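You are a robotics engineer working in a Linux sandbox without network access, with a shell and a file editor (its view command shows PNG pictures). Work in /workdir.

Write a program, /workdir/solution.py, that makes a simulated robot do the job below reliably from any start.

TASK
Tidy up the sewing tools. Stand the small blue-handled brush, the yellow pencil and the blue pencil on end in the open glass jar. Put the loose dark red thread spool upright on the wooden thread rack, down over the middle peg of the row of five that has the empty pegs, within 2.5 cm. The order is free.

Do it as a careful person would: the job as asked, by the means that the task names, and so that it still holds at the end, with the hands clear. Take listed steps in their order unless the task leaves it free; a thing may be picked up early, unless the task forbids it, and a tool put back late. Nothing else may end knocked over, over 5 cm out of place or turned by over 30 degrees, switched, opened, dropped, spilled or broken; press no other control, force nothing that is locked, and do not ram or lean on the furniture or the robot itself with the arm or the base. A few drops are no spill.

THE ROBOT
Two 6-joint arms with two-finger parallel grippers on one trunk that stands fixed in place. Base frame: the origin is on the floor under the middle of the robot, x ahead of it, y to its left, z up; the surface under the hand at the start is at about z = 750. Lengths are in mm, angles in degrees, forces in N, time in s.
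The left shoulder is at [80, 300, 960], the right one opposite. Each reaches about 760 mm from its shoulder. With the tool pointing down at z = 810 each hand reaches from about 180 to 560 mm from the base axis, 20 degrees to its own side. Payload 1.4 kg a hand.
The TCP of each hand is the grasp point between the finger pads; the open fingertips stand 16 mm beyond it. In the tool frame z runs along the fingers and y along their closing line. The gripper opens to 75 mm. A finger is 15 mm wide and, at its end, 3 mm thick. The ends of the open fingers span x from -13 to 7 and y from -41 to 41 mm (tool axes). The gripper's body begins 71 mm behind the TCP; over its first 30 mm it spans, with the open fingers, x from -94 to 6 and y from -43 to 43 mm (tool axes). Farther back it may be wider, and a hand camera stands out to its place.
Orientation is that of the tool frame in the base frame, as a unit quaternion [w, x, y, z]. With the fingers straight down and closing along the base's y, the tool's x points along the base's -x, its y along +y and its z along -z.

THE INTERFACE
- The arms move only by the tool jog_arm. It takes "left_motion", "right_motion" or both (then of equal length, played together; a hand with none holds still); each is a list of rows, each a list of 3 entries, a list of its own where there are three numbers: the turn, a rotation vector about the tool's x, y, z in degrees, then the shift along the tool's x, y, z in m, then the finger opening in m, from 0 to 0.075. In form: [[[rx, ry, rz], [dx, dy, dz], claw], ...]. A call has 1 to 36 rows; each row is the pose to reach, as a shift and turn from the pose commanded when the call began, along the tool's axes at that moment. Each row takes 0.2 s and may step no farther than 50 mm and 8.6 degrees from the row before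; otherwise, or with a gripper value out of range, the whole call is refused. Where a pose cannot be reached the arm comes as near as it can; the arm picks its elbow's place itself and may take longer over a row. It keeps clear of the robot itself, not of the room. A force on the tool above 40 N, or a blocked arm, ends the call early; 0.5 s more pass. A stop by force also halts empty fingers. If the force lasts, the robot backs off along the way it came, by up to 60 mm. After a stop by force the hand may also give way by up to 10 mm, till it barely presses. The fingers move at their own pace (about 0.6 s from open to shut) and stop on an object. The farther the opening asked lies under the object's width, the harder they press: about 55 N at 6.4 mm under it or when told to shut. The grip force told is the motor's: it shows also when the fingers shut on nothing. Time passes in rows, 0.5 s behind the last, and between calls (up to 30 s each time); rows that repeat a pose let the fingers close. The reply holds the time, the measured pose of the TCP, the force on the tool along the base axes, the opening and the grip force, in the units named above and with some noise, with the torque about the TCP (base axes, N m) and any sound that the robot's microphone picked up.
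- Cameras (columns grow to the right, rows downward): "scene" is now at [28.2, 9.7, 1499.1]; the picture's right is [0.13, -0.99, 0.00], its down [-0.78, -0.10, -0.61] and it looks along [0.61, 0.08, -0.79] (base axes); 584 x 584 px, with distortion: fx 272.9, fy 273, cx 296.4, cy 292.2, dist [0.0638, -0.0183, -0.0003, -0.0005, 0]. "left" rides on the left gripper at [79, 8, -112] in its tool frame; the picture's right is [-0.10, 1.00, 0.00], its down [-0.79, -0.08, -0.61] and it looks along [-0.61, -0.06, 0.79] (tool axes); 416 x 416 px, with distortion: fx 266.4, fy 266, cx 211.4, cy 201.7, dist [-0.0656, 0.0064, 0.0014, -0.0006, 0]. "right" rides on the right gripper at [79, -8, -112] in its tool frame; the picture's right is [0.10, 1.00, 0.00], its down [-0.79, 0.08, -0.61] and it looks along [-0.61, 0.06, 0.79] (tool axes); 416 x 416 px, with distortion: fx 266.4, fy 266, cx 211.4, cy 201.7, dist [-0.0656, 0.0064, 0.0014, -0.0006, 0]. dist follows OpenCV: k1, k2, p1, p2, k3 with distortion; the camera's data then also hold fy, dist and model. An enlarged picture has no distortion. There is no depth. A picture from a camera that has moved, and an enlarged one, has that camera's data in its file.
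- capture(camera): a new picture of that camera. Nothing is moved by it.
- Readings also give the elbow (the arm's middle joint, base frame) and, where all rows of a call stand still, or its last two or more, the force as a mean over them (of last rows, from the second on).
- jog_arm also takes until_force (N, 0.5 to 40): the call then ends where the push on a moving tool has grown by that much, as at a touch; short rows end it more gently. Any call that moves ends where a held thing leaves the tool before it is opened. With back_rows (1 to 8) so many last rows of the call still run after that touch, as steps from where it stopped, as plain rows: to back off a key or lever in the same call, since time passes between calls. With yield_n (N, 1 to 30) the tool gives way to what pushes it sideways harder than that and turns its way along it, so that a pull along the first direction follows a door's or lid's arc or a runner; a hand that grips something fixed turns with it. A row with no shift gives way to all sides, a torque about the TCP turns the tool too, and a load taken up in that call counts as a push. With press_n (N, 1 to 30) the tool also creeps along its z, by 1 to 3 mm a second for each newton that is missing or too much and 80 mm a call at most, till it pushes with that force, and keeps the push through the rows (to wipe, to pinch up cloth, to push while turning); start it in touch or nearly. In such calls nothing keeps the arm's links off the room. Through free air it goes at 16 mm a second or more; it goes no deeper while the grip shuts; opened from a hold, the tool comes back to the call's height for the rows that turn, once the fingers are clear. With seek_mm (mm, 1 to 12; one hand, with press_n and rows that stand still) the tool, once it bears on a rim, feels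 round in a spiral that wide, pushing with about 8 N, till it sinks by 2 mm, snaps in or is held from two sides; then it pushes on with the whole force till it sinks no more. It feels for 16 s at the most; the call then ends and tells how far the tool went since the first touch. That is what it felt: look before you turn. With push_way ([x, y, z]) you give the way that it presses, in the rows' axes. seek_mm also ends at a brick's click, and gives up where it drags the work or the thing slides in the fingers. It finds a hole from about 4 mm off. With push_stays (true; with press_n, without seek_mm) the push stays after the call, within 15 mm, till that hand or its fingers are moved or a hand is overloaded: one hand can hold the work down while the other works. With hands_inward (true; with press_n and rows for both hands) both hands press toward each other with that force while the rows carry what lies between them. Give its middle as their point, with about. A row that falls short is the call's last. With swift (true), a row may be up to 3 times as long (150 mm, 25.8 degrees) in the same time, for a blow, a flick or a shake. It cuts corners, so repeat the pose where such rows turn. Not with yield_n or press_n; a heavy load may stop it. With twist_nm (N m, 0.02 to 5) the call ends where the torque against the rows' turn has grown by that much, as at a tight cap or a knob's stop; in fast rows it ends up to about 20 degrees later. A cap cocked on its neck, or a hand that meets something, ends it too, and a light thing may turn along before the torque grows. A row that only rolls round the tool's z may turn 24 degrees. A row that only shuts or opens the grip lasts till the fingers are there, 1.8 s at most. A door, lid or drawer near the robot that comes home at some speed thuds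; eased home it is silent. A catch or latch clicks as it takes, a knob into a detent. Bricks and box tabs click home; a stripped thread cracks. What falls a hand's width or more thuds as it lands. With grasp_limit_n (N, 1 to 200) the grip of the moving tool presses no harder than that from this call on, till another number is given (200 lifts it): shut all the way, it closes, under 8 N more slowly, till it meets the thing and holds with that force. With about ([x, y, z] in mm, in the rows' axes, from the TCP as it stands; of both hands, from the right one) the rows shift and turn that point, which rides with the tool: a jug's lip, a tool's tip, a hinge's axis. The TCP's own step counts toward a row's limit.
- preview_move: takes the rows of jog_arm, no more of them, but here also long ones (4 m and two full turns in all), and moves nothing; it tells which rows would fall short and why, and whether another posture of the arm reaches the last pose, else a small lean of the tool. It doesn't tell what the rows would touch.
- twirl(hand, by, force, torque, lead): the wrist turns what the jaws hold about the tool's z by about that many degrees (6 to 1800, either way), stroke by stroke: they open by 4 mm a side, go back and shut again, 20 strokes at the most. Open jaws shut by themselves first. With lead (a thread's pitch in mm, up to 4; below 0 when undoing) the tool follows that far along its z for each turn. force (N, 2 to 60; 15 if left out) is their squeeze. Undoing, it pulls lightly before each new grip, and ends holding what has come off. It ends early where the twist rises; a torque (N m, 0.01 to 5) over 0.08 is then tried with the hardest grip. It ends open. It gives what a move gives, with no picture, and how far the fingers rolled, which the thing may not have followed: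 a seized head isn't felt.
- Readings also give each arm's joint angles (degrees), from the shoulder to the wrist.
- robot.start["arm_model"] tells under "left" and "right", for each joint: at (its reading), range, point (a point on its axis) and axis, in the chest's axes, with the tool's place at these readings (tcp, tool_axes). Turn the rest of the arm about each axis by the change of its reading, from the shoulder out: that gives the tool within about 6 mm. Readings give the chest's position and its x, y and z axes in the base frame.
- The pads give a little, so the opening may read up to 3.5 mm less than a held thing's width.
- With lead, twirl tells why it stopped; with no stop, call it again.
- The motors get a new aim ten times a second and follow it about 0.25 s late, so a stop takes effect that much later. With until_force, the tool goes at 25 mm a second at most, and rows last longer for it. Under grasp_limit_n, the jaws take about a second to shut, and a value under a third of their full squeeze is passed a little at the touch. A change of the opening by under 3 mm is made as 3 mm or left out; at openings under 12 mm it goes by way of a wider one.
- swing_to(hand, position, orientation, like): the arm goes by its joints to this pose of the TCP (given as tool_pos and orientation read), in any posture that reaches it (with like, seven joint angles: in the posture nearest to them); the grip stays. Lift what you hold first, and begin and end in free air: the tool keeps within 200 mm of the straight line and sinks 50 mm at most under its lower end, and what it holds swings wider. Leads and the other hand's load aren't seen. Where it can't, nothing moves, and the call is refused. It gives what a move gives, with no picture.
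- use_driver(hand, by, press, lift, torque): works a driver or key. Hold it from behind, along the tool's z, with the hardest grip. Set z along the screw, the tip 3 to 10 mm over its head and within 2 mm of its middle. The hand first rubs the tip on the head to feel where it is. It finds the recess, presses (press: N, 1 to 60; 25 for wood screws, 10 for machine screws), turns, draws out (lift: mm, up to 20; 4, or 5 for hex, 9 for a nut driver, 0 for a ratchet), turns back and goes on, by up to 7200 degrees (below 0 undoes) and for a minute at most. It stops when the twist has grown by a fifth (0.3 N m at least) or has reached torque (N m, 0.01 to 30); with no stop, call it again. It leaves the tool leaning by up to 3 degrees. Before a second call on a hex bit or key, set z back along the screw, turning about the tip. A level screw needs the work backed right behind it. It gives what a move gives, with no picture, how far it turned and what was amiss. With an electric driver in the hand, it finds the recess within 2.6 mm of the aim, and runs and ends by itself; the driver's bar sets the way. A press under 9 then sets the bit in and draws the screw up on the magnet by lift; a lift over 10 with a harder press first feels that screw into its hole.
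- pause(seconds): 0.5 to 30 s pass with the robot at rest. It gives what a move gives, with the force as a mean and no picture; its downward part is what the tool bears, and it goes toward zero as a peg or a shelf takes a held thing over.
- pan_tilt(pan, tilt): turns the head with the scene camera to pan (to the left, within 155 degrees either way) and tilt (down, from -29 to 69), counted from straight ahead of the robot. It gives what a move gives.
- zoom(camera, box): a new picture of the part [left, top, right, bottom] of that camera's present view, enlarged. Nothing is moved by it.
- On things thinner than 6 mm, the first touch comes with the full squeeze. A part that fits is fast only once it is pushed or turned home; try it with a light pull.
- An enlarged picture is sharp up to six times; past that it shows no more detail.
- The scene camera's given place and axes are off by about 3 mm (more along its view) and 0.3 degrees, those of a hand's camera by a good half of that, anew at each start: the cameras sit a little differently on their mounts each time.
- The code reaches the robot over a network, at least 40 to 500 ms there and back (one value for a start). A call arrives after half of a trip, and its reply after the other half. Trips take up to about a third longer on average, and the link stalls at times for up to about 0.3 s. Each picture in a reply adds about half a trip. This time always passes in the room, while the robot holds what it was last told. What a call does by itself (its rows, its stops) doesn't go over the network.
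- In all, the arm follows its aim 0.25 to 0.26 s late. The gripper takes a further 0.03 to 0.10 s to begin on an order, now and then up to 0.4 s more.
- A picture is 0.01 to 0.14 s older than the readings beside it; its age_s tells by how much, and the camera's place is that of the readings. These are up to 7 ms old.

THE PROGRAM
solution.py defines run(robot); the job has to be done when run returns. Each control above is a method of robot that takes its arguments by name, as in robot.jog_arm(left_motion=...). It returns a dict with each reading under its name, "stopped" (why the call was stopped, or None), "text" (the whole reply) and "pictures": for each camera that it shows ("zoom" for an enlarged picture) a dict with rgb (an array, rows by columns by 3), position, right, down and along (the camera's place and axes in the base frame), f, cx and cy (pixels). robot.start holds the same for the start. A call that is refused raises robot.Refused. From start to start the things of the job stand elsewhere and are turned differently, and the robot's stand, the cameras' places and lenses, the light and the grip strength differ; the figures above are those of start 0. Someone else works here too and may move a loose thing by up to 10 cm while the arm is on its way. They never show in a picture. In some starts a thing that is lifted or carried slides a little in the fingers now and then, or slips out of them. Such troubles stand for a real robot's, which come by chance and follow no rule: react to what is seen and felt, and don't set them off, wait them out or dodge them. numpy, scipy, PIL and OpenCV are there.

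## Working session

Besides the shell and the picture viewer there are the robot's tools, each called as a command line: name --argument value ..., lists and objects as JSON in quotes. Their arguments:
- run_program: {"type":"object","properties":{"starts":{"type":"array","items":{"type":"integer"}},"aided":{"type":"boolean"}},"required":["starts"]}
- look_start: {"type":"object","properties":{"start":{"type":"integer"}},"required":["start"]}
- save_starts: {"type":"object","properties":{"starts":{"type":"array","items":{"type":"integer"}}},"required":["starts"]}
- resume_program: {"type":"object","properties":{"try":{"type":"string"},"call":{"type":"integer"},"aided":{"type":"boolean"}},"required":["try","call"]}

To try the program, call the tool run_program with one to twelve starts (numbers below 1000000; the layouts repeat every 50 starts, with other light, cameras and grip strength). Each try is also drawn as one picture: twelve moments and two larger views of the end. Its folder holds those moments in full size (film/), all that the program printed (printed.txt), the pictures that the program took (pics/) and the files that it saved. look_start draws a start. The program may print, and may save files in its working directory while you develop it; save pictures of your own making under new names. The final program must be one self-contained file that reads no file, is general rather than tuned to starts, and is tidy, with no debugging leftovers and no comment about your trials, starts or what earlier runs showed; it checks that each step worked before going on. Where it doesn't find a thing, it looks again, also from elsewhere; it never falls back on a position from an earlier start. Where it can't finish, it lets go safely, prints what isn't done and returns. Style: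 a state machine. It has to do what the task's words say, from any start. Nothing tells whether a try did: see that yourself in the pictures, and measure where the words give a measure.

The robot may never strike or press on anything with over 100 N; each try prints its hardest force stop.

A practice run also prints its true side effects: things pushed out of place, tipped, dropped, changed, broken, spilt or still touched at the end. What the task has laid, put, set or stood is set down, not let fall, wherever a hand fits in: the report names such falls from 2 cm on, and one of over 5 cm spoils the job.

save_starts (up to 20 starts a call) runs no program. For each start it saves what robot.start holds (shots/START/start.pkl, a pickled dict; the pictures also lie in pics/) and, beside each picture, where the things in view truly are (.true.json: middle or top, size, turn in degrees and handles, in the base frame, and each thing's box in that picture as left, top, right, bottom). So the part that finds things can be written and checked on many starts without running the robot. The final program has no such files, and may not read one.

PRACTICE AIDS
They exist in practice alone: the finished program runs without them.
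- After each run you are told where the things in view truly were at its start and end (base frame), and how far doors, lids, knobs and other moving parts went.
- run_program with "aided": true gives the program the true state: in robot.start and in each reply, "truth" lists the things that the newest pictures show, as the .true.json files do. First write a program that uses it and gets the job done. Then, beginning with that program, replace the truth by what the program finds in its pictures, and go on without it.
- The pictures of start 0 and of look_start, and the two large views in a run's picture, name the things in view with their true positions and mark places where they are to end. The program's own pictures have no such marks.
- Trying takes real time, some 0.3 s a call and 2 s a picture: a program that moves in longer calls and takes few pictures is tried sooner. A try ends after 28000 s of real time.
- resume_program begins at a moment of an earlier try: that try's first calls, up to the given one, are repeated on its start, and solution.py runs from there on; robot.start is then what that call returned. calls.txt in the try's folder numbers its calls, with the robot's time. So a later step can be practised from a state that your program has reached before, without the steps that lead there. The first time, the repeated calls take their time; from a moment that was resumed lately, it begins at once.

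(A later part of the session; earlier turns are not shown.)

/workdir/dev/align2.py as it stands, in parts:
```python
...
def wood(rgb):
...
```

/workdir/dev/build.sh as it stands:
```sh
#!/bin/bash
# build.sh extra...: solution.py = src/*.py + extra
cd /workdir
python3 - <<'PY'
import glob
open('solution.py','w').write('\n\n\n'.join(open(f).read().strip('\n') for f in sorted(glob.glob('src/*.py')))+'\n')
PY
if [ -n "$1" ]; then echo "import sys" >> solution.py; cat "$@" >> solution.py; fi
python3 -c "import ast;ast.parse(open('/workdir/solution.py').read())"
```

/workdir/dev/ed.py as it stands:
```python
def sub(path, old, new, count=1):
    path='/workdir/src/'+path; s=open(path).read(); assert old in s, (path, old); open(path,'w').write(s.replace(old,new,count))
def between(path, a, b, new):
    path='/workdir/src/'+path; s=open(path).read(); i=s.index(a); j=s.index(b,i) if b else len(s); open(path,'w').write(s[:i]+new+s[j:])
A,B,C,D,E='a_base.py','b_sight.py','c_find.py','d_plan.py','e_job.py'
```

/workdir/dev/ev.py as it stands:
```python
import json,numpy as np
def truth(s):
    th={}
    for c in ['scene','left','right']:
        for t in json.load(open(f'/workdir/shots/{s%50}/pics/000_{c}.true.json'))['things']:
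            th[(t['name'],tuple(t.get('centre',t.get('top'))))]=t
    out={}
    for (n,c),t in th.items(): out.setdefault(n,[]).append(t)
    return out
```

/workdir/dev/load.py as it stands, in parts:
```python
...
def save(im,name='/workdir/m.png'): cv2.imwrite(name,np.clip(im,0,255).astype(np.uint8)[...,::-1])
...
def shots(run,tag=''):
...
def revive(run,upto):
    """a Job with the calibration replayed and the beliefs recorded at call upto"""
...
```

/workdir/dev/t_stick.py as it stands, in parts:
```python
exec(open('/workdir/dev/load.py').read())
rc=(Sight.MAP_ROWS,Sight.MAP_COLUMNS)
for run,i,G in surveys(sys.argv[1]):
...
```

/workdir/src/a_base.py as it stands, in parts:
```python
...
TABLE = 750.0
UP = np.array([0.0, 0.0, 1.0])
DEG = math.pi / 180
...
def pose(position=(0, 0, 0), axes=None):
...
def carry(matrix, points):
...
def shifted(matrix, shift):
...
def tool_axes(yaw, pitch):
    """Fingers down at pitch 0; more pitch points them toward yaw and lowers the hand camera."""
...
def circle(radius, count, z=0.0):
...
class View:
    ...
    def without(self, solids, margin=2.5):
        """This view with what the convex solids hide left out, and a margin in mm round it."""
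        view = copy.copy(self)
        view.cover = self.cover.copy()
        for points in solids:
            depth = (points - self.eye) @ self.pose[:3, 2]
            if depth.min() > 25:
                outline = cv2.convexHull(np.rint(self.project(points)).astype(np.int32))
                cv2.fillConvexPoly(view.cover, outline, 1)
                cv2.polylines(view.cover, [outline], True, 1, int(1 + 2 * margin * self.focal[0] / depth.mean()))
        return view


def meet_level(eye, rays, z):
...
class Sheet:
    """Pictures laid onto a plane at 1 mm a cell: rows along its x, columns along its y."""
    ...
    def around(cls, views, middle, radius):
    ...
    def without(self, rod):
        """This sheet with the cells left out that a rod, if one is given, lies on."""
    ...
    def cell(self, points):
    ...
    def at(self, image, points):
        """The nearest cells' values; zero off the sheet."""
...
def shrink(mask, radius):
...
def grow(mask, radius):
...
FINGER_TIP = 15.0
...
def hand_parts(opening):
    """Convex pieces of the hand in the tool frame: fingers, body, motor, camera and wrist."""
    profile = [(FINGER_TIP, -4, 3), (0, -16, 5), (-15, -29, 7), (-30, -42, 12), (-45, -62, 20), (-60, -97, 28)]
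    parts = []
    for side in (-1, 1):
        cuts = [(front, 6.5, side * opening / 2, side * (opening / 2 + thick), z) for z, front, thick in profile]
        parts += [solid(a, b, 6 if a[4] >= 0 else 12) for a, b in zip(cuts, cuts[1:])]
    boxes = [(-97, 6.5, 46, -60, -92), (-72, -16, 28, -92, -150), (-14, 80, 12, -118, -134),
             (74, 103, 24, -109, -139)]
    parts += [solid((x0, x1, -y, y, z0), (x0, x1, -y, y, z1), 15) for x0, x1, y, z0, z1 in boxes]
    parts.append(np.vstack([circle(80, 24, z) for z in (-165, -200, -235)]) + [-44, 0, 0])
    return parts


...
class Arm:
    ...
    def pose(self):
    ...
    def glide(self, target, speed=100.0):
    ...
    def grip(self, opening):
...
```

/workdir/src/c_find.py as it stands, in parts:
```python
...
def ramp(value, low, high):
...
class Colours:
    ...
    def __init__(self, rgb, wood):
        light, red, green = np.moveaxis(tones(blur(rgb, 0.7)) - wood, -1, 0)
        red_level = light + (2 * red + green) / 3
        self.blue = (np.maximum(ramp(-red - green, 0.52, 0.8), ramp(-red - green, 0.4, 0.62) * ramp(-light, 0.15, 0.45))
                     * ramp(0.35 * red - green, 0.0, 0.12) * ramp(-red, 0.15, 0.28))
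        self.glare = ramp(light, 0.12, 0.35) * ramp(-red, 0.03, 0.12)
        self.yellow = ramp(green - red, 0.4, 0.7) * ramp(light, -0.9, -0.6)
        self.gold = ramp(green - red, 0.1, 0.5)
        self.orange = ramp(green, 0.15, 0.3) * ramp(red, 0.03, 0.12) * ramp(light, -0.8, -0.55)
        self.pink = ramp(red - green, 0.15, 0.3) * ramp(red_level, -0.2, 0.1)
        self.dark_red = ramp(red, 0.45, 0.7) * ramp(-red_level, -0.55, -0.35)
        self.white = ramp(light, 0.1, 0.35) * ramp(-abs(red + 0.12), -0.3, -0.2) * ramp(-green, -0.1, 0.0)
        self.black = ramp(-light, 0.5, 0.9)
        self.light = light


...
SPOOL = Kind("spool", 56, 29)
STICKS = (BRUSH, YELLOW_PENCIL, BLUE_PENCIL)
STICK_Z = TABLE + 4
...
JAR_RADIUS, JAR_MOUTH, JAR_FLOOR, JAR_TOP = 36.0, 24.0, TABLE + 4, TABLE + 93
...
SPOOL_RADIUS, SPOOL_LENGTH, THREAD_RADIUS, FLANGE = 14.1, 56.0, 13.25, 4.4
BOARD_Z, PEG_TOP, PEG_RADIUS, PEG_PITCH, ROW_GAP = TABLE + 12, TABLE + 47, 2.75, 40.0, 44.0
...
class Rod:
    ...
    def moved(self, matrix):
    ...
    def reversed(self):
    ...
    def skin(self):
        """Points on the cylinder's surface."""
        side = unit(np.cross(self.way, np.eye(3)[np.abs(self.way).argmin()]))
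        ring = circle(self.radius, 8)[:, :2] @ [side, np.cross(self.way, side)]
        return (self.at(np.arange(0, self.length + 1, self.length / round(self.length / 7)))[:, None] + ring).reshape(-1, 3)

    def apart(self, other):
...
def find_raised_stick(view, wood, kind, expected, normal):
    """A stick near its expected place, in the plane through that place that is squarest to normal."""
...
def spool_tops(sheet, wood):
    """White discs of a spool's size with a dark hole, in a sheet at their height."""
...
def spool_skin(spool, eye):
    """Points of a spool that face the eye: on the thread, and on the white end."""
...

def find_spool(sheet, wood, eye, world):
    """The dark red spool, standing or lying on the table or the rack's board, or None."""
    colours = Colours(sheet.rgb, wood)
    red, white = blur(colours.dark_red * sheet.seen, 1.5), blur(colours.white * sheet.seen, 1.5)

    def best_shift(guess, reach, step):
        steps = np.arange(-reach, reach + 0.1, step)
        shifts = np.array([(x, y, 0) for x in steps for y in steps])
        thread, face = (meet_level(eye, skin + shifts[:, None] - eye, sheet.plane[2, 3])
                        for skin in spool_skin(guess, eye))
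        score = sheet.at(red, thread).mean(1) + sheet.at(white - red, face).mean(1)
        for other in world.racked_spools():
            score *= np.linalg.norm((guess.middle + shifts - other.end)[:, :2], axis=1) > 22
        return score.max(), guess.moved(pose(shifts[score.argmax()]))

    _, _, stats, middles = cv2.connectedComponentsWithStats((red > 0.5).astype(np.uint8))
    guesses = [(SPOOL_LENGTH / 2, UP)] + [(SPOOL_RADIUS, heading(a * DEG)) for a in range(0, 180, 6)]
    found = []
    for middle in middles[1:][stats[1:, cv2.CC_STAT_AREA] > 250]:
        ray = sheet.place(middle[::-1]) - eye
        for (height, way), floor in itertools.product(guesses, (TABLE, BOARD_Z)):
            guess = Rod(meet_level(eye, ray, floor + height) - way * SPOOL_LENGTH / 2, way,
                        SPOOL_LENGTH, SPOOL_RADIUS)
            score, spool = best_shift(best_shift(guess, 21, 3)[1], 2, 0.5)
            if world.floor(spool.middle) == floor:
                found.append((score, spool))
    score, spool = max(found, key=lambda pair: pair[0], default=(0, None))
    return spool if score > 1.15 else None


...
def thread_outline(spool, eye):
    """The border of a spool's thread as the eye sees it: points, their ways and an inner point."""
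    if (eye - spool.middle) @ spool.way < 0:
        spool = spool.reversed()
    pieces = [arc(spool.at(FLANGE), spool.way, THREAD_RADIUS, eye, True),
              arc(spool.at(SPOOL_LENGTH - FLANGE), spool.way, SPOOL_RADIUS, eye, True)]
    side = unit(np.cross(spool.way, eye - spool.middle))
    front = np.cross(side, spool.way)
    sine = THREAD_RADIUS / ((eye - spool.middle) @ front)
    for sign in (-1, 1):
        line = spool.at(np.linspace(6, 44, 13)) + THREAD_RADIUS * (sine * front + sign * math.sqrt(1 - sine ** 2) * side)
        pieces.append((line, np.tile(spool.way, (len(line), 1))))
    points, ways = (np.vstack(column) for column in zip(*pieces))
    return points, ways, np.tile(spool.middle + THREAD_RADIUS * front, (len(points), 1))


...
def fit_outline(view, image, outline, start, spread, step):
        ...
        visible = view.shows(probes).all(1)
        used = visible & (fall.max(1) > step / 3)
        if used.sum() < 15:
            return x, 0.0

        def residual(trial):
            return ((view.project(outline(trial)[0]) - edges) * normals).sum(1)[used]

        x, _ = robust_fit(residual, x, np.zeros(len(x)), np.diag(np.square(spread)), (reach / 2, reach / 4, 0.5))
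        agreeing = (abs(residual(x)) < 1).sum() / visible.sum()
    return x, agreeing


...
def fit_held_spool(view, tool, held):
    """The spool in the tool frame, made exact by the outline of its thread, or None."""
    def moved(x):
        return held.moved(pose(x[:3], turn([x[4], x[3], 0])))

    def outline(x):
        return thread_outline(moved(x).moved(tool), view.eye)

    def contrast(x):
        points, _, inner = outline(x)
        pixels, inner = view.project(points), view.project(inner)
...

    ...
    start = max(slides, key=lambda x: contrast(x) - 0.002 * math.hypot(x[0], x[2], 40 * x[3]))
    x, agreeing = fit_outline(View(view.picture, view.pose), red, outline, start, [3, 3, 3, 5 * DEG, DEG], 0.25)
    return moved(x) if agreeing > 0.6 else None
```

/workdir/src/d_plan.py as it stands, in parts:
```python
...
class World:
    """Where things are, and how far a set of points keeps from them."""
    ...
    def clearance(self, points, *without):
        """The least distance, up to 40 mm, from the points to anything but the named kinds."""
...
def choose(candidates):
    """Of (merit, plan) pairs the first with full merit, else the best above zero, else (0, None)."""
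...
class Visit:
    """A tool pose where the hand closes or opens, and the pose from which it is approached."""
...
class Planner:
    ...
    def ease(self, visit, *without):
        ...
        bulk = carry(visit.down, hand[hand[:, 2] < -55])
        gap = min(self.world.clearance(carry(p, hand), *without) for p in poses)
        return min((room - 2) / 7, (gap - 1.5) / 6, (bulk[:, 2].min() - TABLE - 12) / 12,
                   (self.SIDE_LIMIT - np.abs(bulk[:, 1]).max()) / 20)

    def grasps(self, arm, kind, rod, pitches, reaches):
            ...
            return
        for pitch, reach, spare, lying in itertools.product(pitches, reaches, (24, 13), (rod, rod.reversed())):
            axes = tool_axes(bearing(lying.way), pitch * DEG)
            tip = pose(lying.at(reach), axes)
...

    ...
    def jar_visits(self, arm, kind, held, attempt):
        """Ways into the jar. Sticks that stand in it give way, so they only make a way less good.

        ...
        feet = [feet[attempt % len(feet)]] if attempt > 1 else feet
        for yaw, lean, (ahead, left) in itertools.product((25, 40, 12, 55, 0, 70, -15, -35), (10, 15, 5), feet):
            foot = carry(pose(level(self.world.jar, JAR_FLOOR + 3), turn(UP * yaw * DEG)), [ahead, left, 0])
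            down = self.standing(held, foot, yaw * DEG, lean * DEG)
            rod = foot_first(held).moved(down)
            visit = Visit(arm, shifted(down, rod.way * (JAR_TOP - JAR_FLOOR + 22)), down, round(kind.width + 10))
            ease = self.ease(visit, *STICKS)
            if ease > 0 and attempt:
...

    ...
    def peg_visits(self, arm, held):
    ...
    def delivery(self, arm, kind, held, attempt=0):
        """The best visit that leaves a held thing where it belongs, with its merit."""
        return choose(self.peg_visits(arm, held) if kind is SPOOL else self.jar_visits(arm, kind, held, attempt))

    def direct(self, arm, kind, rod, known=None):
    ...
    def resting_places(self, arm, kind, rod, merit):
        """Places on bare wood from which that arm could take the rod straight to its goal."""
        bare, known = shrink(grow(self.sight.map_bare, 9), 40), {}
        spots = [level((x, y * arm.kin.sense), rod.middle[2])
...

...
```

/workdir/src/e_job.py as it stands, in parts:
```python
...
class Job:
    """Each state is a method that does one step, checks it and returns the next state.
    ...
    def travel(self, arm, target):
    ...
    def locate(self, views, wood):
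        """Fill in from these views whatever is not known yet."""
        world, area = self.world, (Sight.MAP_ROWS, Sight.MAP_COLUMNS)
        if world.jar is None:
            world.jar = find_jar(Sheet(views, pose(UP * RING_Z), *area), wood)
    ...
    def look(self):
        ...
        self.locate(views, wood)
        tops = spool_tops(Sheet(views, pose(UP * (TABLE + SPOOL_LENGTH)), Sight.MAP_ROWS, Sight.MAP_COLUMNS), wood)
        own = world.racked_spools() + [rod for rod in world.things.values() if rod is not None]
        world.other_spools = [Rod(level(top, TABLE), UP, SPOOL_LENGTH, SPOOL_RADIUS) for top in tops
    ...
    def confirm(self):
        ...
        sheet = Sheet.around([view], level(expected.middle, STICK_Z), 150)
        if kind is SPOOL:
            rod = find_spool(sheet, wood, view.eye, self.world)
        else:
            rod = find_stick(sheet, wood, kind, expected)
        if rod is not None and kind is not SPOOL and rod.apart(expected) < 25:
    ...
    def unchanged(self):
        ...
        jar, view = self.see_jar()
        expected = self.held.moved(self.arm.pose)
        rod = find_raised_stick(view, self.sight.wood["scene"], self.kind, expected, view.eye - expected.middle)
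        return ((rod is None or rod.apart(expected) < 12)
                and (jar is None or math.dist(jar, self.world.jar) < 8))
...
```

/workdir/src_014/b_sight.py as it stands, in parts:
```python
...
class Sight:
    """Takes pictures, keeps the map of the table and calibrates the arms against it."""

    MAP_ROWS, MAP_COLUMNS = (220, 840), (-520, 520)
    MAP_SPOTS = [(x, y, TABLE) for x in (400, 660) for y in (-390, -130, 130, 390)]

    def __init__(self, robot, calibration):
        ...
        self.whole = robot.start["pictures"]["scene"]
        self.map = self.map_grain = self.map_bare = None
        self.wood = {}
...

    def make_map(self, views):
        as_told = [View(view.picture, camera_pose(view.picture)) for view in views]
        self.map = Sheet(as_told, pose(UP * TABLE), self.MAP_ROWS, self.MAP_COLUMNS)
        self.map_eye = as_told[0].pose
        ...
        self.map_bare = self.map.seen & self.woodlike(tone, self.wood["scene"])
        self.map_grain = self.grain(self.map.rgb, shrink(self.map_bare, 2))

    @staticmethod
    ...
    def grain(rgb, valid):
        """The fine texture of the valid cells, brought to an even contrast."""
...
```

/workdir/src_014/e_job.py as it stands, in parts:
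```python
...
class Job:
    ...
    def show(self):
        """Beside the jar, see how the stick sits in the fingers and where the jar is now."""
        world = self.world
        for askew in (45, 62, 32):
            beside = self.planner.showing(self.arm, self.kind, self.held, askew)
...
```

```bash
cd /workdir && python3 - <<'EOF'
exec(open('dev/ed.py').read())
sub(A,'''                cv2.polylines(view.cover, [outline], True, 1, int(1 + 2 * margin * self.focal[0] / depth.mean()))
''','''                thickness = int(1 + 2 * margin * self.focal[0] / depth.mean())
                cv2.polylines(view.cover, [outline], True, 1, thickness)
''')
sub(A,'''(-30, -42, 12), (-45, -62, 20), (-60, -97, 28)]''','''(-30, -42, 12), (-45, -62, 20),
               (-60, -97, 28)]''')
sub(A,'''side * (opening / 2 + thick), z) for z, front''','''side * (opening / 2 + thick), z)
                for z, front''')
sub(C,'''        self.blue = (np.maximum(ramp(-red - green, 0.52, 0.8), ramp(-red - green, 0.4, 0.62) * ramp(-light, 0.15, 0.45))
''','''        cool = -red - green
        self.blue = (np.maximum(ramp(cool, 0.52, 0.8), ramp(cool, 0.4, 0.62) * ramp(-light, 0.15, 0.45))
''')
sub(C,'''        return (self.at(np.arange(0, self.length + 1, self.length / round(self.length / 7)))[:, None] + ring).reshape(-1, 3)
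''','''        axis = self.at(np.linspace(0, self.length, 1 + round(self.length / 7)))
        return (axis[:, None] + ring).reshape(-1, 3)
''')
sub(C,'''        line = spool.at(np.linspace(6, 44, 13)) + THREAD_RADIUS * (sine * front + sign * math.sqrt(1 - sine ** 2) * side)
''','''        outward = sine * front + sign * math.sqrt(1 - sine ** 2) * side
        line = spool.at(np.linspace(6, 44, 13)) + THREAD_RADIUS * outward
''')
sub(C,'''np.diag(np.square(spread)), (reach / 2, reach / 4, 0.5))''','''np.diag(np.square(spread)),
                          (reach / 2, reach / 4, 0.5))''')
sub(C,'''red, outline, start, [3, 3, 3, 5 * DEG, DEG], 0.25)''','''red, outline, start,
                              [3, 3, 3, 5 * DEG, DEG], 0.25)''')
sub(D,'''        for pitch, reach, spare, lying in itertools.product(pitches, reaches, (24, 13), (rod, rod.reversed())):
''','''        both_ways = (rod, rod.reversed())
        for pitch, reach, spare, lying in itertools.product(pitches, reaches, (24, 13), both_ways):
''')
sub(D,'''        for yaw, lean, (ahead, left) in itertools.product((25, 40, 12, 55, 0, 70, -15, -35), (10, 15, 5), feet):
''','''        yaws = (25, 40, 12, 55, 0, 70, -15, -35)
        for yaw, lean, (ahead, left) in itertools.product(yaws, (10, 15, 5), feet):
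''')
sub(D,'''            visit = Visit(arm, shifted(down, rod.way * (JAR_TOP - JAR_FLOOR + 22)), down, round(kind.width + 10))
''','''            over = shifted(down, rod.way * (JAR_TOP - JAR_FLOOR + 22))
            visit = Visit(arm, over, down, round(kind.width + 10))
''')
sub(D,'''        return choose(self.peg_visits(arm, held) if kind is SPOOL else self.jar_visits(arm, kind, held, attempt))
''','''        if kind is SPOOL:
            return choose(self.peg_visits(arm, held))
        return choose(self.jar_visits(arm, kind, held, attempt))
''')
sub(E,'''        tops = spool_tops(Sheet(views, pose(UP * (TABLE + SPOOL_LENGTH)), Sight.MAP_ROWS, Sight.MAP_COLUMNS), wood)
''','''        tops = spool_tops(Sheet(views, pose(UP * (TABLE + SPOOL_LENGTH)), *Sight.AREA), wood)
''')
sub(E,'''        world, area = self.world, (Sight.MAP_ROWS, Sight.MAP_COLUMNS)
''','''        world = self.world
''')
sub(E,'*area','*Sight.AREA',9)
sub(B,'''    MAP_ROWS, MAP_COLUMNS = (220, 840), (-520, 520)
''','''    AREA = ((220, 840), (-520, 520))
''')
sub(B,'self.MAP_ROWS, self.MAP_COLUMNS)','*self.AREA)')
sub(B,'self.map = self.map_grain = self.map_bare = None','self.map = self.map_eye = self.map_grain = self.map_bare = None')
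sub(E,'''        expected = self.held.moved(self.arm.pose)
        rod = find_raised_stick(view, self.sight.wood["scene"], self.kind, expected, view.eye - expected.middle)
''','''        expected, wood = self.held.moved(self.arm.pose), self.sight.wood["scene"]
        rod = find_raised_stick(view, wood, self.kind, expected, view.eye - expected.middle)
''')
EOF
sed -i 's/Sight.MAP_ROWS,Sight.MAP_COLUMNS/*Sight.AREA/g' dev/*.py; grep -n "MAP_ROWS" src/*.py dev/*.py; awk 'length>110 {print FILENAME":"FNR}' src/*.py
cat > dev/t_maps.py <<'EOF'
exec(open('/workdir/dev/load.py').read())
t=[]
for run in sys.argv[1:]:
    S=shots(run,'look'); ids=sorted(S)[:8]
    sh=Sheet([S[i].view for i in ids],pose(UP*STICK_Z),*Sight.AREA); t.append(cv2.resize(sh.rgb[::-1,::-1],None,fx=.6,fy=.6,interpolation=cv2.INTER_AREA))
save(np.vstack([np.hstack(t[i:i+2]) for i in range(0,len(t),2)]))
EOF
python3 dev/t_maps.py 014_start12 014_start14 014_start18 014_start19 014_start21 014_start23
```

```text
dev/sol_collect.py:465:    MAP_ROWS, MAP_COLUMNS = (220, 840), (-520, 520)
dev/sol_collect.py:498:        self.map = Sheet(as_told, pose(UP * TABLE), self.MAP_ROWS, self.MAP_COLUMNS)
```

View /workdir/m.png

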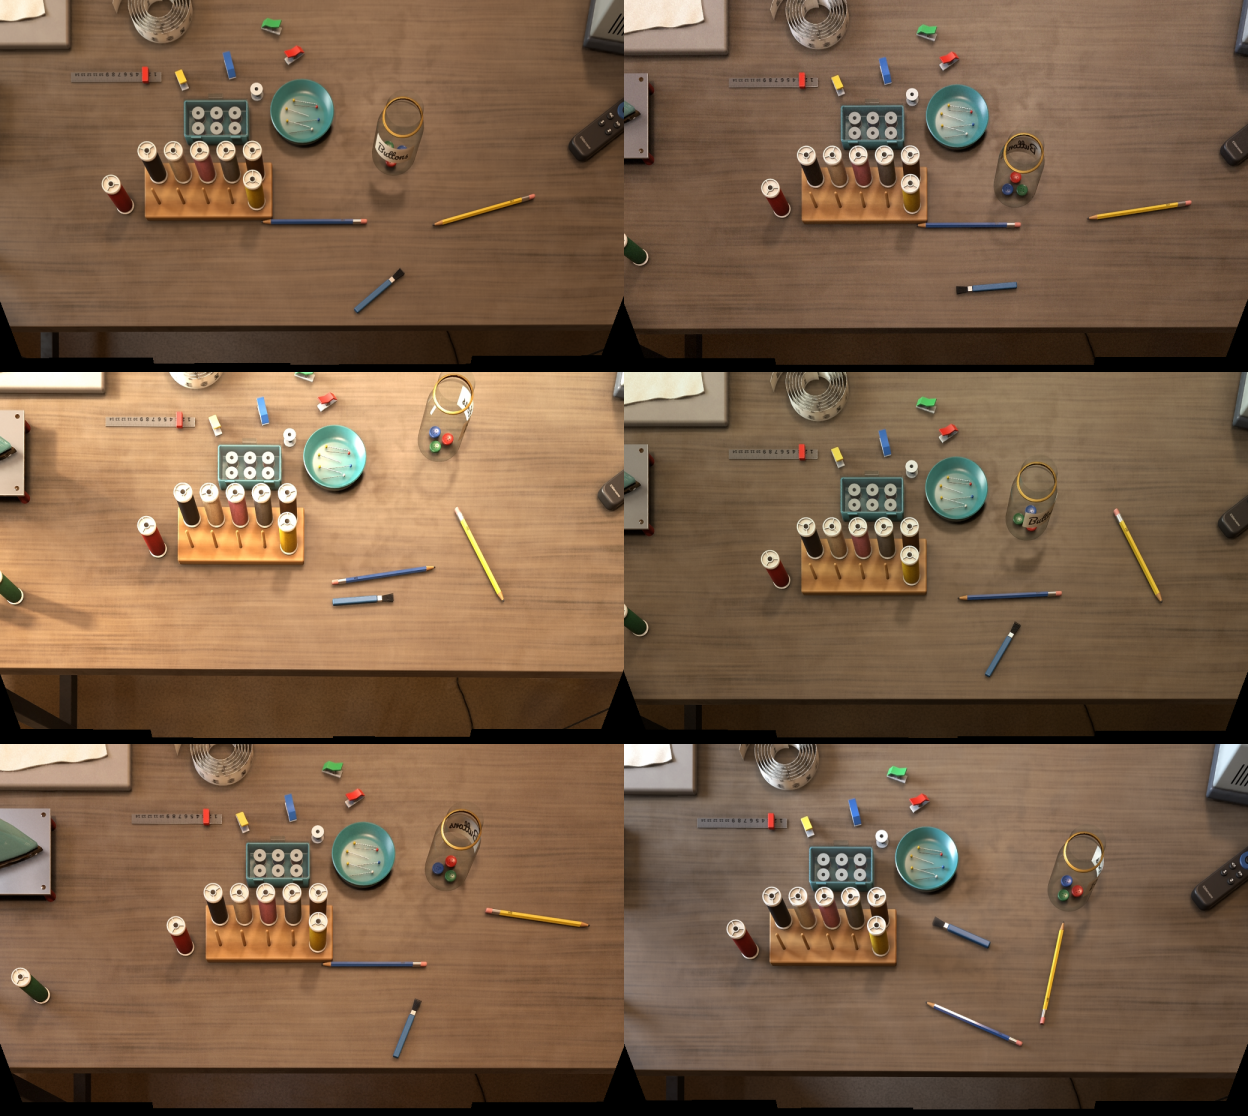

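```bash
cd /workdir && python3 - <<'EOF'
exec(open('dev/ed.py').read())
sub(B,'''        self.map_grain = self.grain(self.map.rgb, shrink(self.map_bare, 2))
''','''        self.map_free = shrink(grow(self.map_bare, 9), 11)
        self.map_grain = self.grain(self.map.rgb, shrink(self.map_bare, 2))
''')
sub(B,'self.map_grain = self.map_bare = None','self.map_grain = self.map_bare = self.map_free = None')
sub(B,'''    def make_map(self, views):
''','''    def make_map(self, views):
        """The table's top: its bare wood, its grain, and where it is free of all but thin things."""
''')
sub(D,'shrink(grow(self.sight.map_bare, 9), 40), {}','shrink(self.sight.map_free, 29), {}')
sub(D,'''        gap = min(self.world.clearance(carry(p, hand), *without) for p in poses)
        return min((room - 2) / 7, (gap - 1.5) / 6, (bulk[:, 2].min() - TABLE - 12) / 12,
                   (self.SIDE_LIMIT - np.abs(bulk[:, 1]).max()) / 20)
''','''        tips = carry(visit.down, [(0, side * visit.opening / 2, FINGER_TIP) for side in (-1, 1)])
        on_clutter = tips[:, 2].min() < BOARD_Z and not self.sight.map.at(self.sight.map_free, tips).all()
        gap = min(self.world.clearance(carry(p, hand), *without) for p in poses)
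        return min((room - 2) / 7, (gap - 1.5) / 6, (bulk[:, 2].min() - TABLE - 12) / 12,
                   (self.SIDE_LIMIT - np.abs(bulk[:, 1]).max()) / 20, 0.5 if on_clutter else 1)
''')
EOF
cat > dev/t_free.py <<'EOF'
exec(open('/workdir/dev/load.py').read())
t=[]
for run in sys.argv[1:]:
    J,m=revive(run,40); im=J.sight.map.rgb.copy(); im[~J.sight.map_free]=im[~J.sight.map_free]*.5+[0,0,110]
    t.append(cv2.resize(im[::-1,::-1],None,fx=.5,fy=.5,interpolation=cv2.INTER_AREA))
save(np.vstack([np.hstack(t[i:i+2]) for i in range(0,len(t),2)]))
EOF
python3 dev/t_free.py 014_start12 014_start18 014_start21 014_start23; cat dev/t_plan.py
```

```text
exec(open('/workdir/dev/load.py').read())
J,m=revive('012_start1',110); believe(J,m); P=J.planner; W=J.world
rng=np.random.default_rng(int(sys.argv[1]))
def world_of(s):
    T=truth(s); W.jar=level(T['button jar'][0]['centre'],TABLE); W.rack=pose(T['free thread peg'][0]['top'])
    def rod(t,k): w=heading(t['yaw']*DEG); return Rod(np.array(t['centre'])-w*k.length/2,w,k.length,k.width/2)
    W.things[BRUSH]=rod(T['lint brush'][0],BRUSH)
    for t,k in zip(T['pencil'],(BLUE_PENCIL,YELLOW_PENCIL)): W.things[k]=rod(t,k)
    W.things[SPOOL]=Rod(level(W.rack[:3,3]+[2,140,0],TABLE),UP,56,14.1); W.other_spools=[]
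P.sight.map_bare=(P.sight.map.points[...,0]>310)&(P.sight.map.points[...,0]<640)
for s in range(int(sys.argv[2]),int(sys.argv[3])):
    world_of(s); out=[]; t=time.time()
    for k in J.ORDER:
        rod=W.things[k]
        if int(sys.argv[1]):
            for _ in range(100):
                r=rod.moved(pose(heading(rng.uniform(0,7))*rng.uniform(50,100)))
                if W.clearance(r.skin(),k)>10 and r.skin()[:,0].min()>315: rod=W.things[k]=r; break
        arms=(J.left,J.right) if k is SPOOL else (J.right,J.left); v,rest=P.plan(arms,k,rod)
        if v is None: out.append(f'NONE {rod.middle[:2].round()} {bearing(rod.way)/DEG:.0f}'.ljust(30))
        else: out.append(f"{v.arm.side[0]} {min(P.ease(v,k),1):.1f} {ang(v.down)} {'rest' if rest else ''}".ljust(30))
        W.things[k]=None
    print(f'{s:2}',*out,'%.1fs'%(time.time()-t),flush=True)
```

View /workdir/m.png

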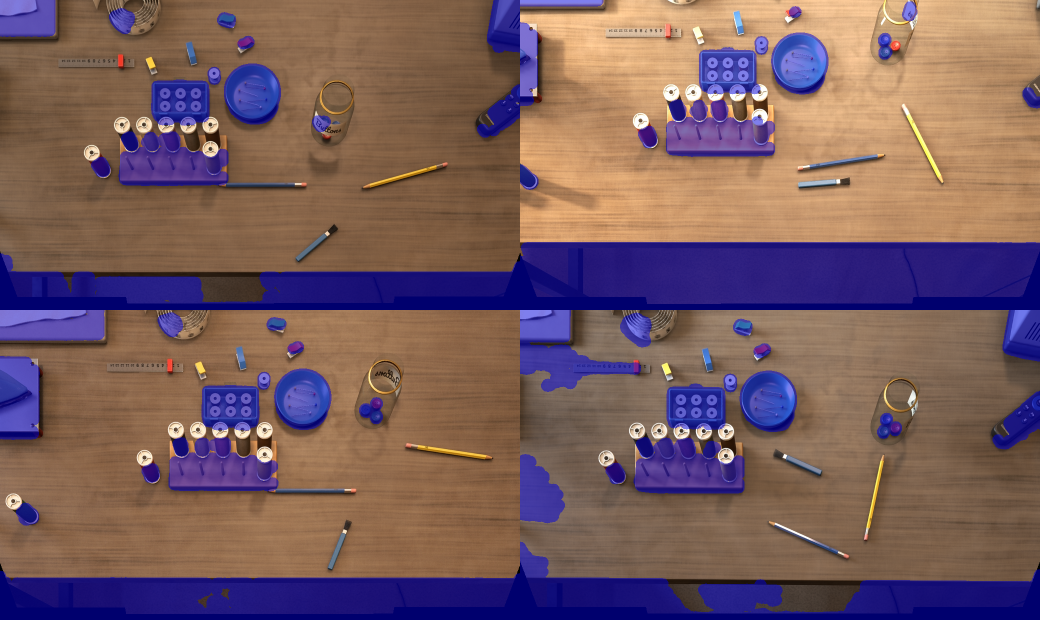

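```bash
cd /workdir && sed -i 's/^P.sight.map_bare=/P.sight.map_free=P.sight.map_bare=/' dev/t_plan.py && cat > dev/m_tip.py <<'EOF'
def main(robot):
    J=Job(robot)
    for k in STICKS: J.attempts[k]=99
    aim=Job.aim; first=[True]
    rng=np.random.default_rng(int(abs(robot.start['pictures']['scene']['position'][0])*100))
    def tip(self):
        if not first: return aim(self)
        first.pop(); a=self.arm
        yaw=rng.uniform(-60,60); p=np.array([rng.uniform(400,450),rng.uniform(230,300),TABLE+48])
        print('   laying it over at',p,yaw)
        self.travel(a,pose(p+UP*50,tool_axes(yaw*DEG,-25*DEG))); self.glide(pose(p-UP*8,tool_axes(yaw*DEG,-25*DEG)))
        a.grip(70); self.held=None; self.glide(shifted(a.pose,UP*70)); robot.pause(seconds=3)
        return self.look
    Job.aim=tip
    J.run()
EOF
dev/build.sh dev/wrap.py dev/m_tip.py
```

```text
(no output)
```

run_program --starts '[0,1,2,3]'

```text
start 0: the program ran to its end; ended at 536 s after 225 calls; force stops 0; side effects: spool red tipped; picture: runs/015_start0/film.png
truly, at the start (base frame, mm): lint brush middle [394.0, 13.0, 753.0], turned -124.0 degrees; button jar middle [644.0, -186.0, 796.0], turned 91.0 degrees; pencil middle [473.0, -5.0, 754.0], turned 82.0 degrees; pencil middle [564.0, -149.0, 754.0], turned -76.0 degrees; thread spool middle [550.0, 310.0, 778.0], turned 90.0 degrees; free thread peg top [548.0, 170.0, 762.0], turned -90.0 degrees; thread spool middle [592.0, 250.0, 790.0], turned 129.0 degrees; thread spool middle [592.0, 210.0, 790.0], turned 46.0 degrees; thread stand middle [570.0, 170.0, 773.0], turned -90.0 degrees; thread spool middle [592.0, 170.0, 790.0], turned -161.0 degrees; thread spool middle [592.0, 130.0, 790.0],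 turned -27.0 degrees; thread spool middle [548.0, 90.0, 790.0], turned -61.0 degrees; button middle [637.0, -198.0, 756.0], turned 85.0 degrees; button middle [637.0, -174.0, 756.0], turned 89.0 degrees; thread spool middle [592.0, 90.0, 790.0], turned -136.0 degrees; button middle [658.0, -186.0, 756.0], turned 35.0 degrees
truly, at the end (base frame, mm): lint brush middle [394.0, 13.0, 753.0], turned -124.0 degrees; button jar middle [644.0, -186.0, 796.0], turned 91.0 degrees; pencil middle [473.0, -5.0, 754.0], turned 82.0 degrees; pencil middle [564.0, -149.0, 754.0], turned -76.0 degrees; thread spool middle [447.0, 224.0, 765.0], turned 180.0 degrees; free thread peg top [548.0, 170.0, 762.0], turned -90.0 degrees; monitor power button middle [415.0, -695.0, 888.0], slid to -0.0 (shut 0.0, open 2.0); thread spool middle [470.0, 550.0, 778.0], turned 90.0 degrees; thread spool middle [470.0, 650.0, 778.0], turned 90.0 degrees; monitor middle [585.0, -730.0, 962.0], turned 90.0 degrees
truly, parts that move: bobbin box lid turns from 0 (shut) to 120 (open) degrees: -0 at the start, -0 to -0 on the way, -0 at the end; handwheel turns from 0 (shut) to 360 (open) degrees: 0 at the start, 0 to 0 on the way, 0 at the end; monitor power button slides from 0 (shut) to 2 (open) mm: -0 at the start, -0 to -0 on the way, -0 at the end

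start 1: the program ran to its end; ended at 564 s after 225 calls; force stops 0; side effects: spool red tipped; picture: runs/015_start1/film.png
truly, at the start (base frame, mm): lint brush middle [364.0, -58.0, 753.0], turned -34.0 degrees; button jar middle [658.0, -227.0, 796.0], turned 140.0 degrees; pencil middle [531.0, -91.0, 754.0], turned 71.0 degrees; pencil middle [546.0, -291.0, 754.0], turned 90.0 degrees; thread spool middle [500.0, 260.0, 778.0], turned 90.0 degrees; free thread peg top [498.0, 120.0, 762.0], turned -90.0 degrees; thread spool middle [420.0, 500.0, 778.0], turned 90.0 degrees; thread spool middle [542.0, 200.0, 790.0], turned 129.0 degrees; thread spool middle [542.0, 160.0, 790.0], turned 46.0 degrees; thread spool middle [542.0, 120.0, 790.0], turned -161.0 degrees; thread spool middle [498.0, 40.0, 790.0], turned -61.0 degrees; thread stand middle [520.0, 120.0, 773.0], turned -90.0 degrees; thread spool middle [542.0, 80.0, 790.0], turned -27.0 degrees; thread spool middle [420.0, 600.0, 778.0], turned 90.0 degrees; thread spool middle [542.0, 40.0, 790.0], turned -136.0 degrees; bobbin middle [618.0, 135.0, 760.0], turned 90.0 degrees
truly, at the end (base frame, mm): lint brush middle [364.0, -58.0, 753.0], turned -34.0 degrees; button jar middle [658.0, -227.0, 796.0], turned 140.0 degrees; pencil middle [531.0, -91.0, 754.0], turned 71.0 degrees; pencil middle [546.0, -291.0, 754.0], turned 90.0 degrees; thread spool middle [410.0, 248.0, 765.0], turned 0.0 degrees; free thread peg top [498.0, 120.0, 762.0], turned -90.0 degrees; thread spool middle [420.0, 500.0, 778.0], turned 90.0 degrees; thread spool middle [420.0, 600.0, 778.0], turned 90.0 degrees; monitor power button middle [365.0, -745.0, 888.0], slid to -0.0 (shut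 0.0, open 2.0); monitor middle [535.0, -780.0, 962.0], turned 90.0 degrees
truly, parts that move: bobbin box lid turns from 0 (shut) to 120 (open) degrees: -0 at the start, -0 to -0 on the way, -0 at the end; remote button one slides from 0 (shut) to 2 (open) mm: -0 at the start, -0 to -0 on the way, -0 at the end; remote button two slides from 0 (shut) to 2 (open) mm: -0 at the start, -0 to -0 on the way, -0 at the end; hem gauge slider slides from 0 (shut) to 100 (open) mm: 0 at the start, 0 to 0 on the way, 0 at the end; yellow clip jaw turns from 0 (shut) to 32 (open) degrees: -0 at the start, -0 to -0 on the way, -0 at the end; monitor power button slides from 0 (shut) to 2 (open) mm: -0 at the start, -0 to -0 on the way, -0 at the end

start 2: the program ran to its end; ended at 292 s after 126 calls; force stops 0; side effects: spool red tipped; picture: runs/015_start2/film.png
truly, at the start (base frame, mm): lint brush middle [333.0, -77.0, 753.0], turned 42.0 degrees; button jar middle [652.0, -204.0, 796.0], turned 175.0 degrees; pencil middle [416.0, 17.0, 754.0], turned -106.0 degrees; pencil middle [502.0, -355.0, 754.0], turned -9.0 degrees; thread spool middle [500.0, 260.0, 778.0], turned 90.0 degrees; free thread peg top [498.0, 120.0, 762.0], turned -90.0 degrees; thread spool middle [420.0, 500.0, 778.0], turned 90.0 degrees; thread spool middle [542.0, 200.0, 790.0], turned 129.0 degrees; thread spool middle [542.0, 160.0, 790.0], turned 46.0 degrees; thread spool middle [542.0, 120.0, 790.0], turned -161.0 degrees; thread stand middle [520.0, 120.0, 773.0], turned -90.0 degrees; thread spool middle [498.0, 40.0, 790.0], turned -61.0 degrees; thread spool middle [542.0, 80.0, 790.0], turned -27.0 degrees; thread spool middle [420.0, 600.0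, 778.0], turned 90.0 degrees; thread spool middle [542.0, 40.0, 790.0], turned -136.0 degrees; bobbin middle [618.0, 135.0, 760.0], turned 90.0 degrees
truly, at the end (base frame, mm): lint brush middle [333.0, -77.0, 753.0], turned 42.0 degrees; button jar middle [652.0, -204.0, 796.0], turned 175.0 degrees; pencil middle [416.0, 17.0, 754.0], turned -106.0 degrees; pencil middle [502.0, -355.0, 754.0], turned -9.0 degrees; thread spool middle [422.0, 302.0, 764.0], turned 180.0 degrees; free thread peg top [498.0, 120.0, 762.0], turned -90.0 degrees; thread spool middle [420.0, 500.0, 778.0], turned 90.0 degrees; thread spool middle [420.0, 600.0, 778.0], turned 90.0 degrees; monitor power button middle [365.0, -745.0, 888.0], slid to -0.0 (shut 0.0, open 2.0); monitor middle [535.0, -780.0, 962.0], turned 90.0 degrees
truly, parts that move: bobbin box lid turns from 0 (shut) to 120 (open) degrees: -0 at the start, -0 to -0 on the way, -0 at the end; remote button one slides from 0 (shut) to 2 (open) mm: -0 at the start, -0 to -0 on the way, -0 at the end; remote button two slides from 0 (shut) to 2 (open) mm: -0 at the start, -0 to -0 on the way, -0 at the end; monitor power button slides from 0 (shut) to 2 (open) mm: -0 at the start, -0 to -0 on the way, -0 at the end

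start 3: the program ran to its end; ended at 351 s after 137 calls; force stops 0; side effects: spool red tipped; picture: runs/015_start3/film.png
truly, at the start (base frame, mm): lint brush middle [360.0, 33.0, 753.0], turned 139.0 degrees; button jar middle [549.0, -207.0, 796.0], turned 86.0 degrees; pencil middle [377.0, -34.0, 754.0], turned 179.0 degrees; pencil middle [443.0, -297.0, 754.0], turned 13.0 degrees; thread spool middle [450.0, 310.0, 778.0], turned 90.0 degrees; free thread peg top [448.0, 170.0, 762.0], turned -90.0 degrees; thread spool middle [492.0, 250.0, 790.0], turned 129.0 degrees; thread spool middle [492.0, 210.0, 790.0], turned 46.0 degrees; thread spool middle [492.0, 170.0, 790.0], turned -161.0 degrees; thread stand middle [470.0, 170.0, 773.0], turned -90.0 degrees; button middle [541.0, -219.0, 756.0], turned 80.0 degrees; button middle [543.0, -194.0, 756.0], turned 83.0 degrees; thread spool middle [492.0, 130.0, 790.0], turned -27.0 degrees; button middle [563.0, -208.0, 756.0], turned 29.0 degrees; thread spool middle [448.0, 90.0, 790.0], turned -61.0 degrees; bobbin middle [568.0, 185.0, 760.0], turned 90.0 degrees
truly, at the end (base frame, mm): lint brush middle [360.0, 33.0, 753.0], turned 139.0 degrees; button jar middle [549.0, -207.0, 796.0], turned 86.0 degrees; pencil middle [377.0, -34.0, 754.0], turned 179.0 degrees; pencil middle [443.0, -297.0, 754.0], turned 13.0 degrees; thread spool middle [304.0, 330.0, 765.0], turned -34.0 degrees; free thread peg top [455.0, 159.0, 762.0], turned -94.0 degrees; thread spool middle [370.0, 550.0, 778.0], turned 90.0 degrees; thread spool middle [370.0, 650.0, 778.0], turned 90.0 degrees; monitor middle [485.0, -730.0, 962.0], turned 90.0 degrees; remote button two middle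 [559.0, -484.0, 766.0], slid to -0.0 (shut 0.0, open 2.0); remote next button middle [570.0, -498.0, 766.0], slid to -0.0 (shut 0.0, open 2.0); remote button one middle [573.0, -473.0, 766.0], slid to -0.0 (shut 0.0, open 2.0); remote control middle [575.0, -490.0, 759.0], turned -142.0 degrees; thread spool middle [505.0, 235.0, 790.0], turned 131.0 degrees; remote back button middle [584.0, -487.0, 766.0], slid to -0.0 (shut 0.0, open 2.0); thread spool middle [502.0, 196.0, 790.0], turned 42.0 degrees
truly, parts that move: remote button two slides from 0 (shut) to 2 (open) mm: -0 at the start, -0 to -0 on the way, -0 at the end; remote next button slides from 0 (shut) to 2 (open) mm: -0 at the start, -0 to -0 on the way, -0 at the end; remote ok button slides from 0 (shut) to 2 (open) mm: -0 at the start, -0 to -0 on the way, -0 at the end; iron heat dial turns from 0 (shut) to 270 (open) degrees: 0 at the start, 0 to 0 on the way, 0 at the end; remote button one slides from 0 (shut) to 2 (open) mm: -0 at the start, -0 to -0 on the way, -0 at the end; remote back button slides from 0 (shut) to 2 (open) mm: -0 at the start, -0 to -0 on the way, -0 at the end; bobbin box lid turns from 0 (shut) to 120 (open) degrees: -0 at the start, -0 to -0 on the way, -0 at the end; remote power button slides from 0 (shut) to 2 (open) mm: -0 at the start, -0 to -0 on the way, -0 at the end
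```

```bash
cd /workdir && for s in 0 2 3; do echo == $s; sed -n '/laying it/,$p' runs/015_start$s/out.txt | sed -e "s/'brus.*'spoo/'spoo/; s/jar \[.*//" | cut -c1-150 | head -34; done
```

```text
== 0
   laying it over at [407.5 242.9 798. ] -49.06385383006223
[51] look spool
   seen {'spoo': [414, 237, 764]} 
[60] select spool
[60] approach spool left [414.2 237.3 770. ] (-54, 0) o53 REST [420. 225. 770.]
[61] confirm spool
Setback in confirm: the spool isn't seen where it was
[62] recover spool
[63] look spool
   seen {'spoo': [414, 237, 764]} 
[72] select spool
[72] approach spool left [414.2 237.4 770. ] (-54, 0) o53 REST [420. 225. 770.]
[73] confirm spool
[74] grasp spool
   gripped 28.0
[78] lay_down spool
[82] look spool
   seen {'spoo': [419, 235, 764]} 
[92] select spool
[92] approach spool left [419.4 234.7 770. ] (90, 0) o53 REST [420. 225. 770.]
[93] confirm spool
[94] grasp spool
   gripped 27.6
[98] lay_down spool
[102] look spool
   seen {'spoo': [419, 225, 764]} 
[111] select spool
[111] approach spool left [419.3 224.7 770. ] (90, 0) o53 REST [420. 225. 770.]
[112] confirm spool
[113] grasp spool
   gripped 27.6
[117] lay_down spool
[121] look spool
   seen {'spoo': [419, 225, 764]} 
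== 2
   laying it over at [410.9 295.6 798. ] 48.07045939314854
[51] look spool
   seen {'spoo': None} 
[60] select spool
[60] search spool
   seen {'spoo': [412, 295, 764]} 
[63] select spool
[63] approach spool left [411.8 294.7 770. ] (48, 0) o53 REST [420. 300. 770.]
[64] confirm spool
[65] grasp spool
   gripped 27.6
[69] lay_down spool
   miss [-1.  -1.4  5. ] [-0.5, 0.4, 5.9]
[73] look spool
   seen {'spoo': None} 
[82] select spool
[82] search spool
   seen {'spoo': [419, 294, 764]} 
[85] select spool
[85] approach spool left [418.9 293.6 770. ] (90, 0) o53 REST [420. 300. 770.]
[86] confirm spool
[87] grasp spool
   gripped 27.6
[91] lay_down spool
[95] look spool
   seen {'spoo': None} 
[104] select spool
[104] search spool
   seen {'spoo': [419, 296, 764]} 
[107] select spool
[107] approach spool left [418.9 295.9 770. ] (90, 0) o53 REST [420. 300. 770.]
[108] confirm spool
[109] grasp spool
   gripped 27.6
== 3
   laying it over at [418.4 242.6 798. ] 43.54708298206836
   miss [-1.8 -0.4 11.3] [-1.0, -0.1, 7.0]
   miss [ 5.9  0.2 -1.8] [2.2, 0.4, -1.0]
[51] look spool
   seen {'spoo': None} 
[60] select spool
[60] search spool
   seen {'spoo': [307, 334, 764]} 
[65] select spool
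[65] approach spool left [306.6 333.9 770. ] (54, 0) o53 REST [380. 325. 770.]
[66] confirm spool
Setback in confirm: the spool isn't seen where it was
[67] recover spool
[68] look spool
   seen {'spoo': None} 
[77] select spool
[77] search spool
   seen {'spoo': None} 
[99] look spool
   seen {'spoo': None} 
[107] select spool
[107] search spool
   seen {'spoo': None} 
[129] look spool
   seen {'spoo': None} 
[137] select spool
[137] finish spool
Not done: brush, yellow pencil, blue pencil, spool
```

```bash
cd /workdir && cat > dev/t_lying.py <<'EOF'
exec(open('/workdir/dev/load.py').read())
import inspect
src=open('/workdir/src/c_find.py').read(); i=src.index('def find_spool('); j=src.index('\n\n\n',i)
exec(src[i:j].replace('def find_spool','def scored').replace('return spool if score > 1.15 else None','return score,spool').replace('return spool if score > LEAST else None','return score,spool'))
tiles=[]
for arg in sys.argv[1:]:
    run,ids,at=arg.split(':'); S=shots(run); at=np.array(eval(at)+(754,),float)
    for i0 in map(int,ids.split(',')):
        i0=min(i for i in S if i>=i0); s=S[i0]
        views=[S[i].view for i in sorted(S) if i>=i0][:8] if s.camera=='scene' else [s.view.without([carry(s.tool,p) for p in hand_parts(round(s.opening))[:-1]])]
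        W=World(); last=S[max(S)]; W.rack,W.full_pegs=last.rack,last.full_pegs
        sh=Sheet.around(views,at,100); sc,r=scored(sh,s.wood[s.camera],views[0].eye,W)
        im=cv2.resize(sh.rgb,None,fx=1.6,fy=1.6)
        if r is not None:
            for pts,c in zip(spool_skin(r,views[0].eye),((0,255,0),(0,0,255))):
                for p in sh.cell(meet_level(views[0].eye,pts-views[0].eye,754)): cv2.circle(im,(int(p[1]*1.6),int(p[0]*1.6)),0,c,1)
        im=im[::-1,::-1].copy(); cv2.putText(im,f"{run[4:]} {i0} {sc:.2f}",(4,14),0,.5,(255,255,255),1); tiles.append(im)
        print(run,i0,s.camera,round(sc,2),r and (r.middle,r.way))
while len(tiles)%4: tiles.append(tiles[0]*0)
save(np.vstack([np.hstack(tiles[i:i+4]) for i in range(0,len(tiles),4)]))
EOF
python3 dev/t_lying.py 015_start0:51,61,82,93:414,237 015_start2:51,64,73,86:412,295 015_start3:51,66:307,334 015_start1:51,61:410,248
```

```text
015_start0 52 scene 1.37 (array([414.24, 237.27, 764.1 ]), array([-0.59,  0.81,  0.  ]))
015_start0 61 left 1.1 (array([414.56, 236.18, 764.1 ]), array([-0.67,  0.74,  0.  ]))
015_start0 84 scene 1.19 (array([419.4 , 234.72, 764.1 ]), array([0., 1., 0.]))
015_start0 93 left 1.26 (array([420.02, 234.81, 764.1 ]), array([0., 1., 0.]))
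015_start2 52 scene 0.9 (array([413.14, 296.13, 764.1 ]), array([0.67, 0.74, 0.  ]))
015_start2 64 left 1.19 (array([413.46, 296.63, 764.1 ]), array([0.67, 0.74, 0.  ]))
015_start2 74 scene 1.12 (array([418.08, 299.58, 764.1 ]), array([-0.1 ,  0.99,  0.  ]))
015_start2 86 left 1.17 (array([417.84, 298.49, 764.1 ]), array([0., 1., 0.]))
015_start3 52 scene 0.96 (array([307.49, 333.04, 764.1 ]), array([0.59, 0.81, 0.  ]))
015_start3 66 left 1.15 (array([308.09, 333.47, 764.1 ]), array([0.59, 0.81, 0.  ]))
015_start1 51 scene 1.49 (array([423.29, 244.93, 764.1 ]), array([-0.59,  0.81,  0.  ]))
015_start1 64 scene 1.49 (array([423.29, 244.93, 764.1 ]), array([-0.59,  0.81,  0.  ]))
```

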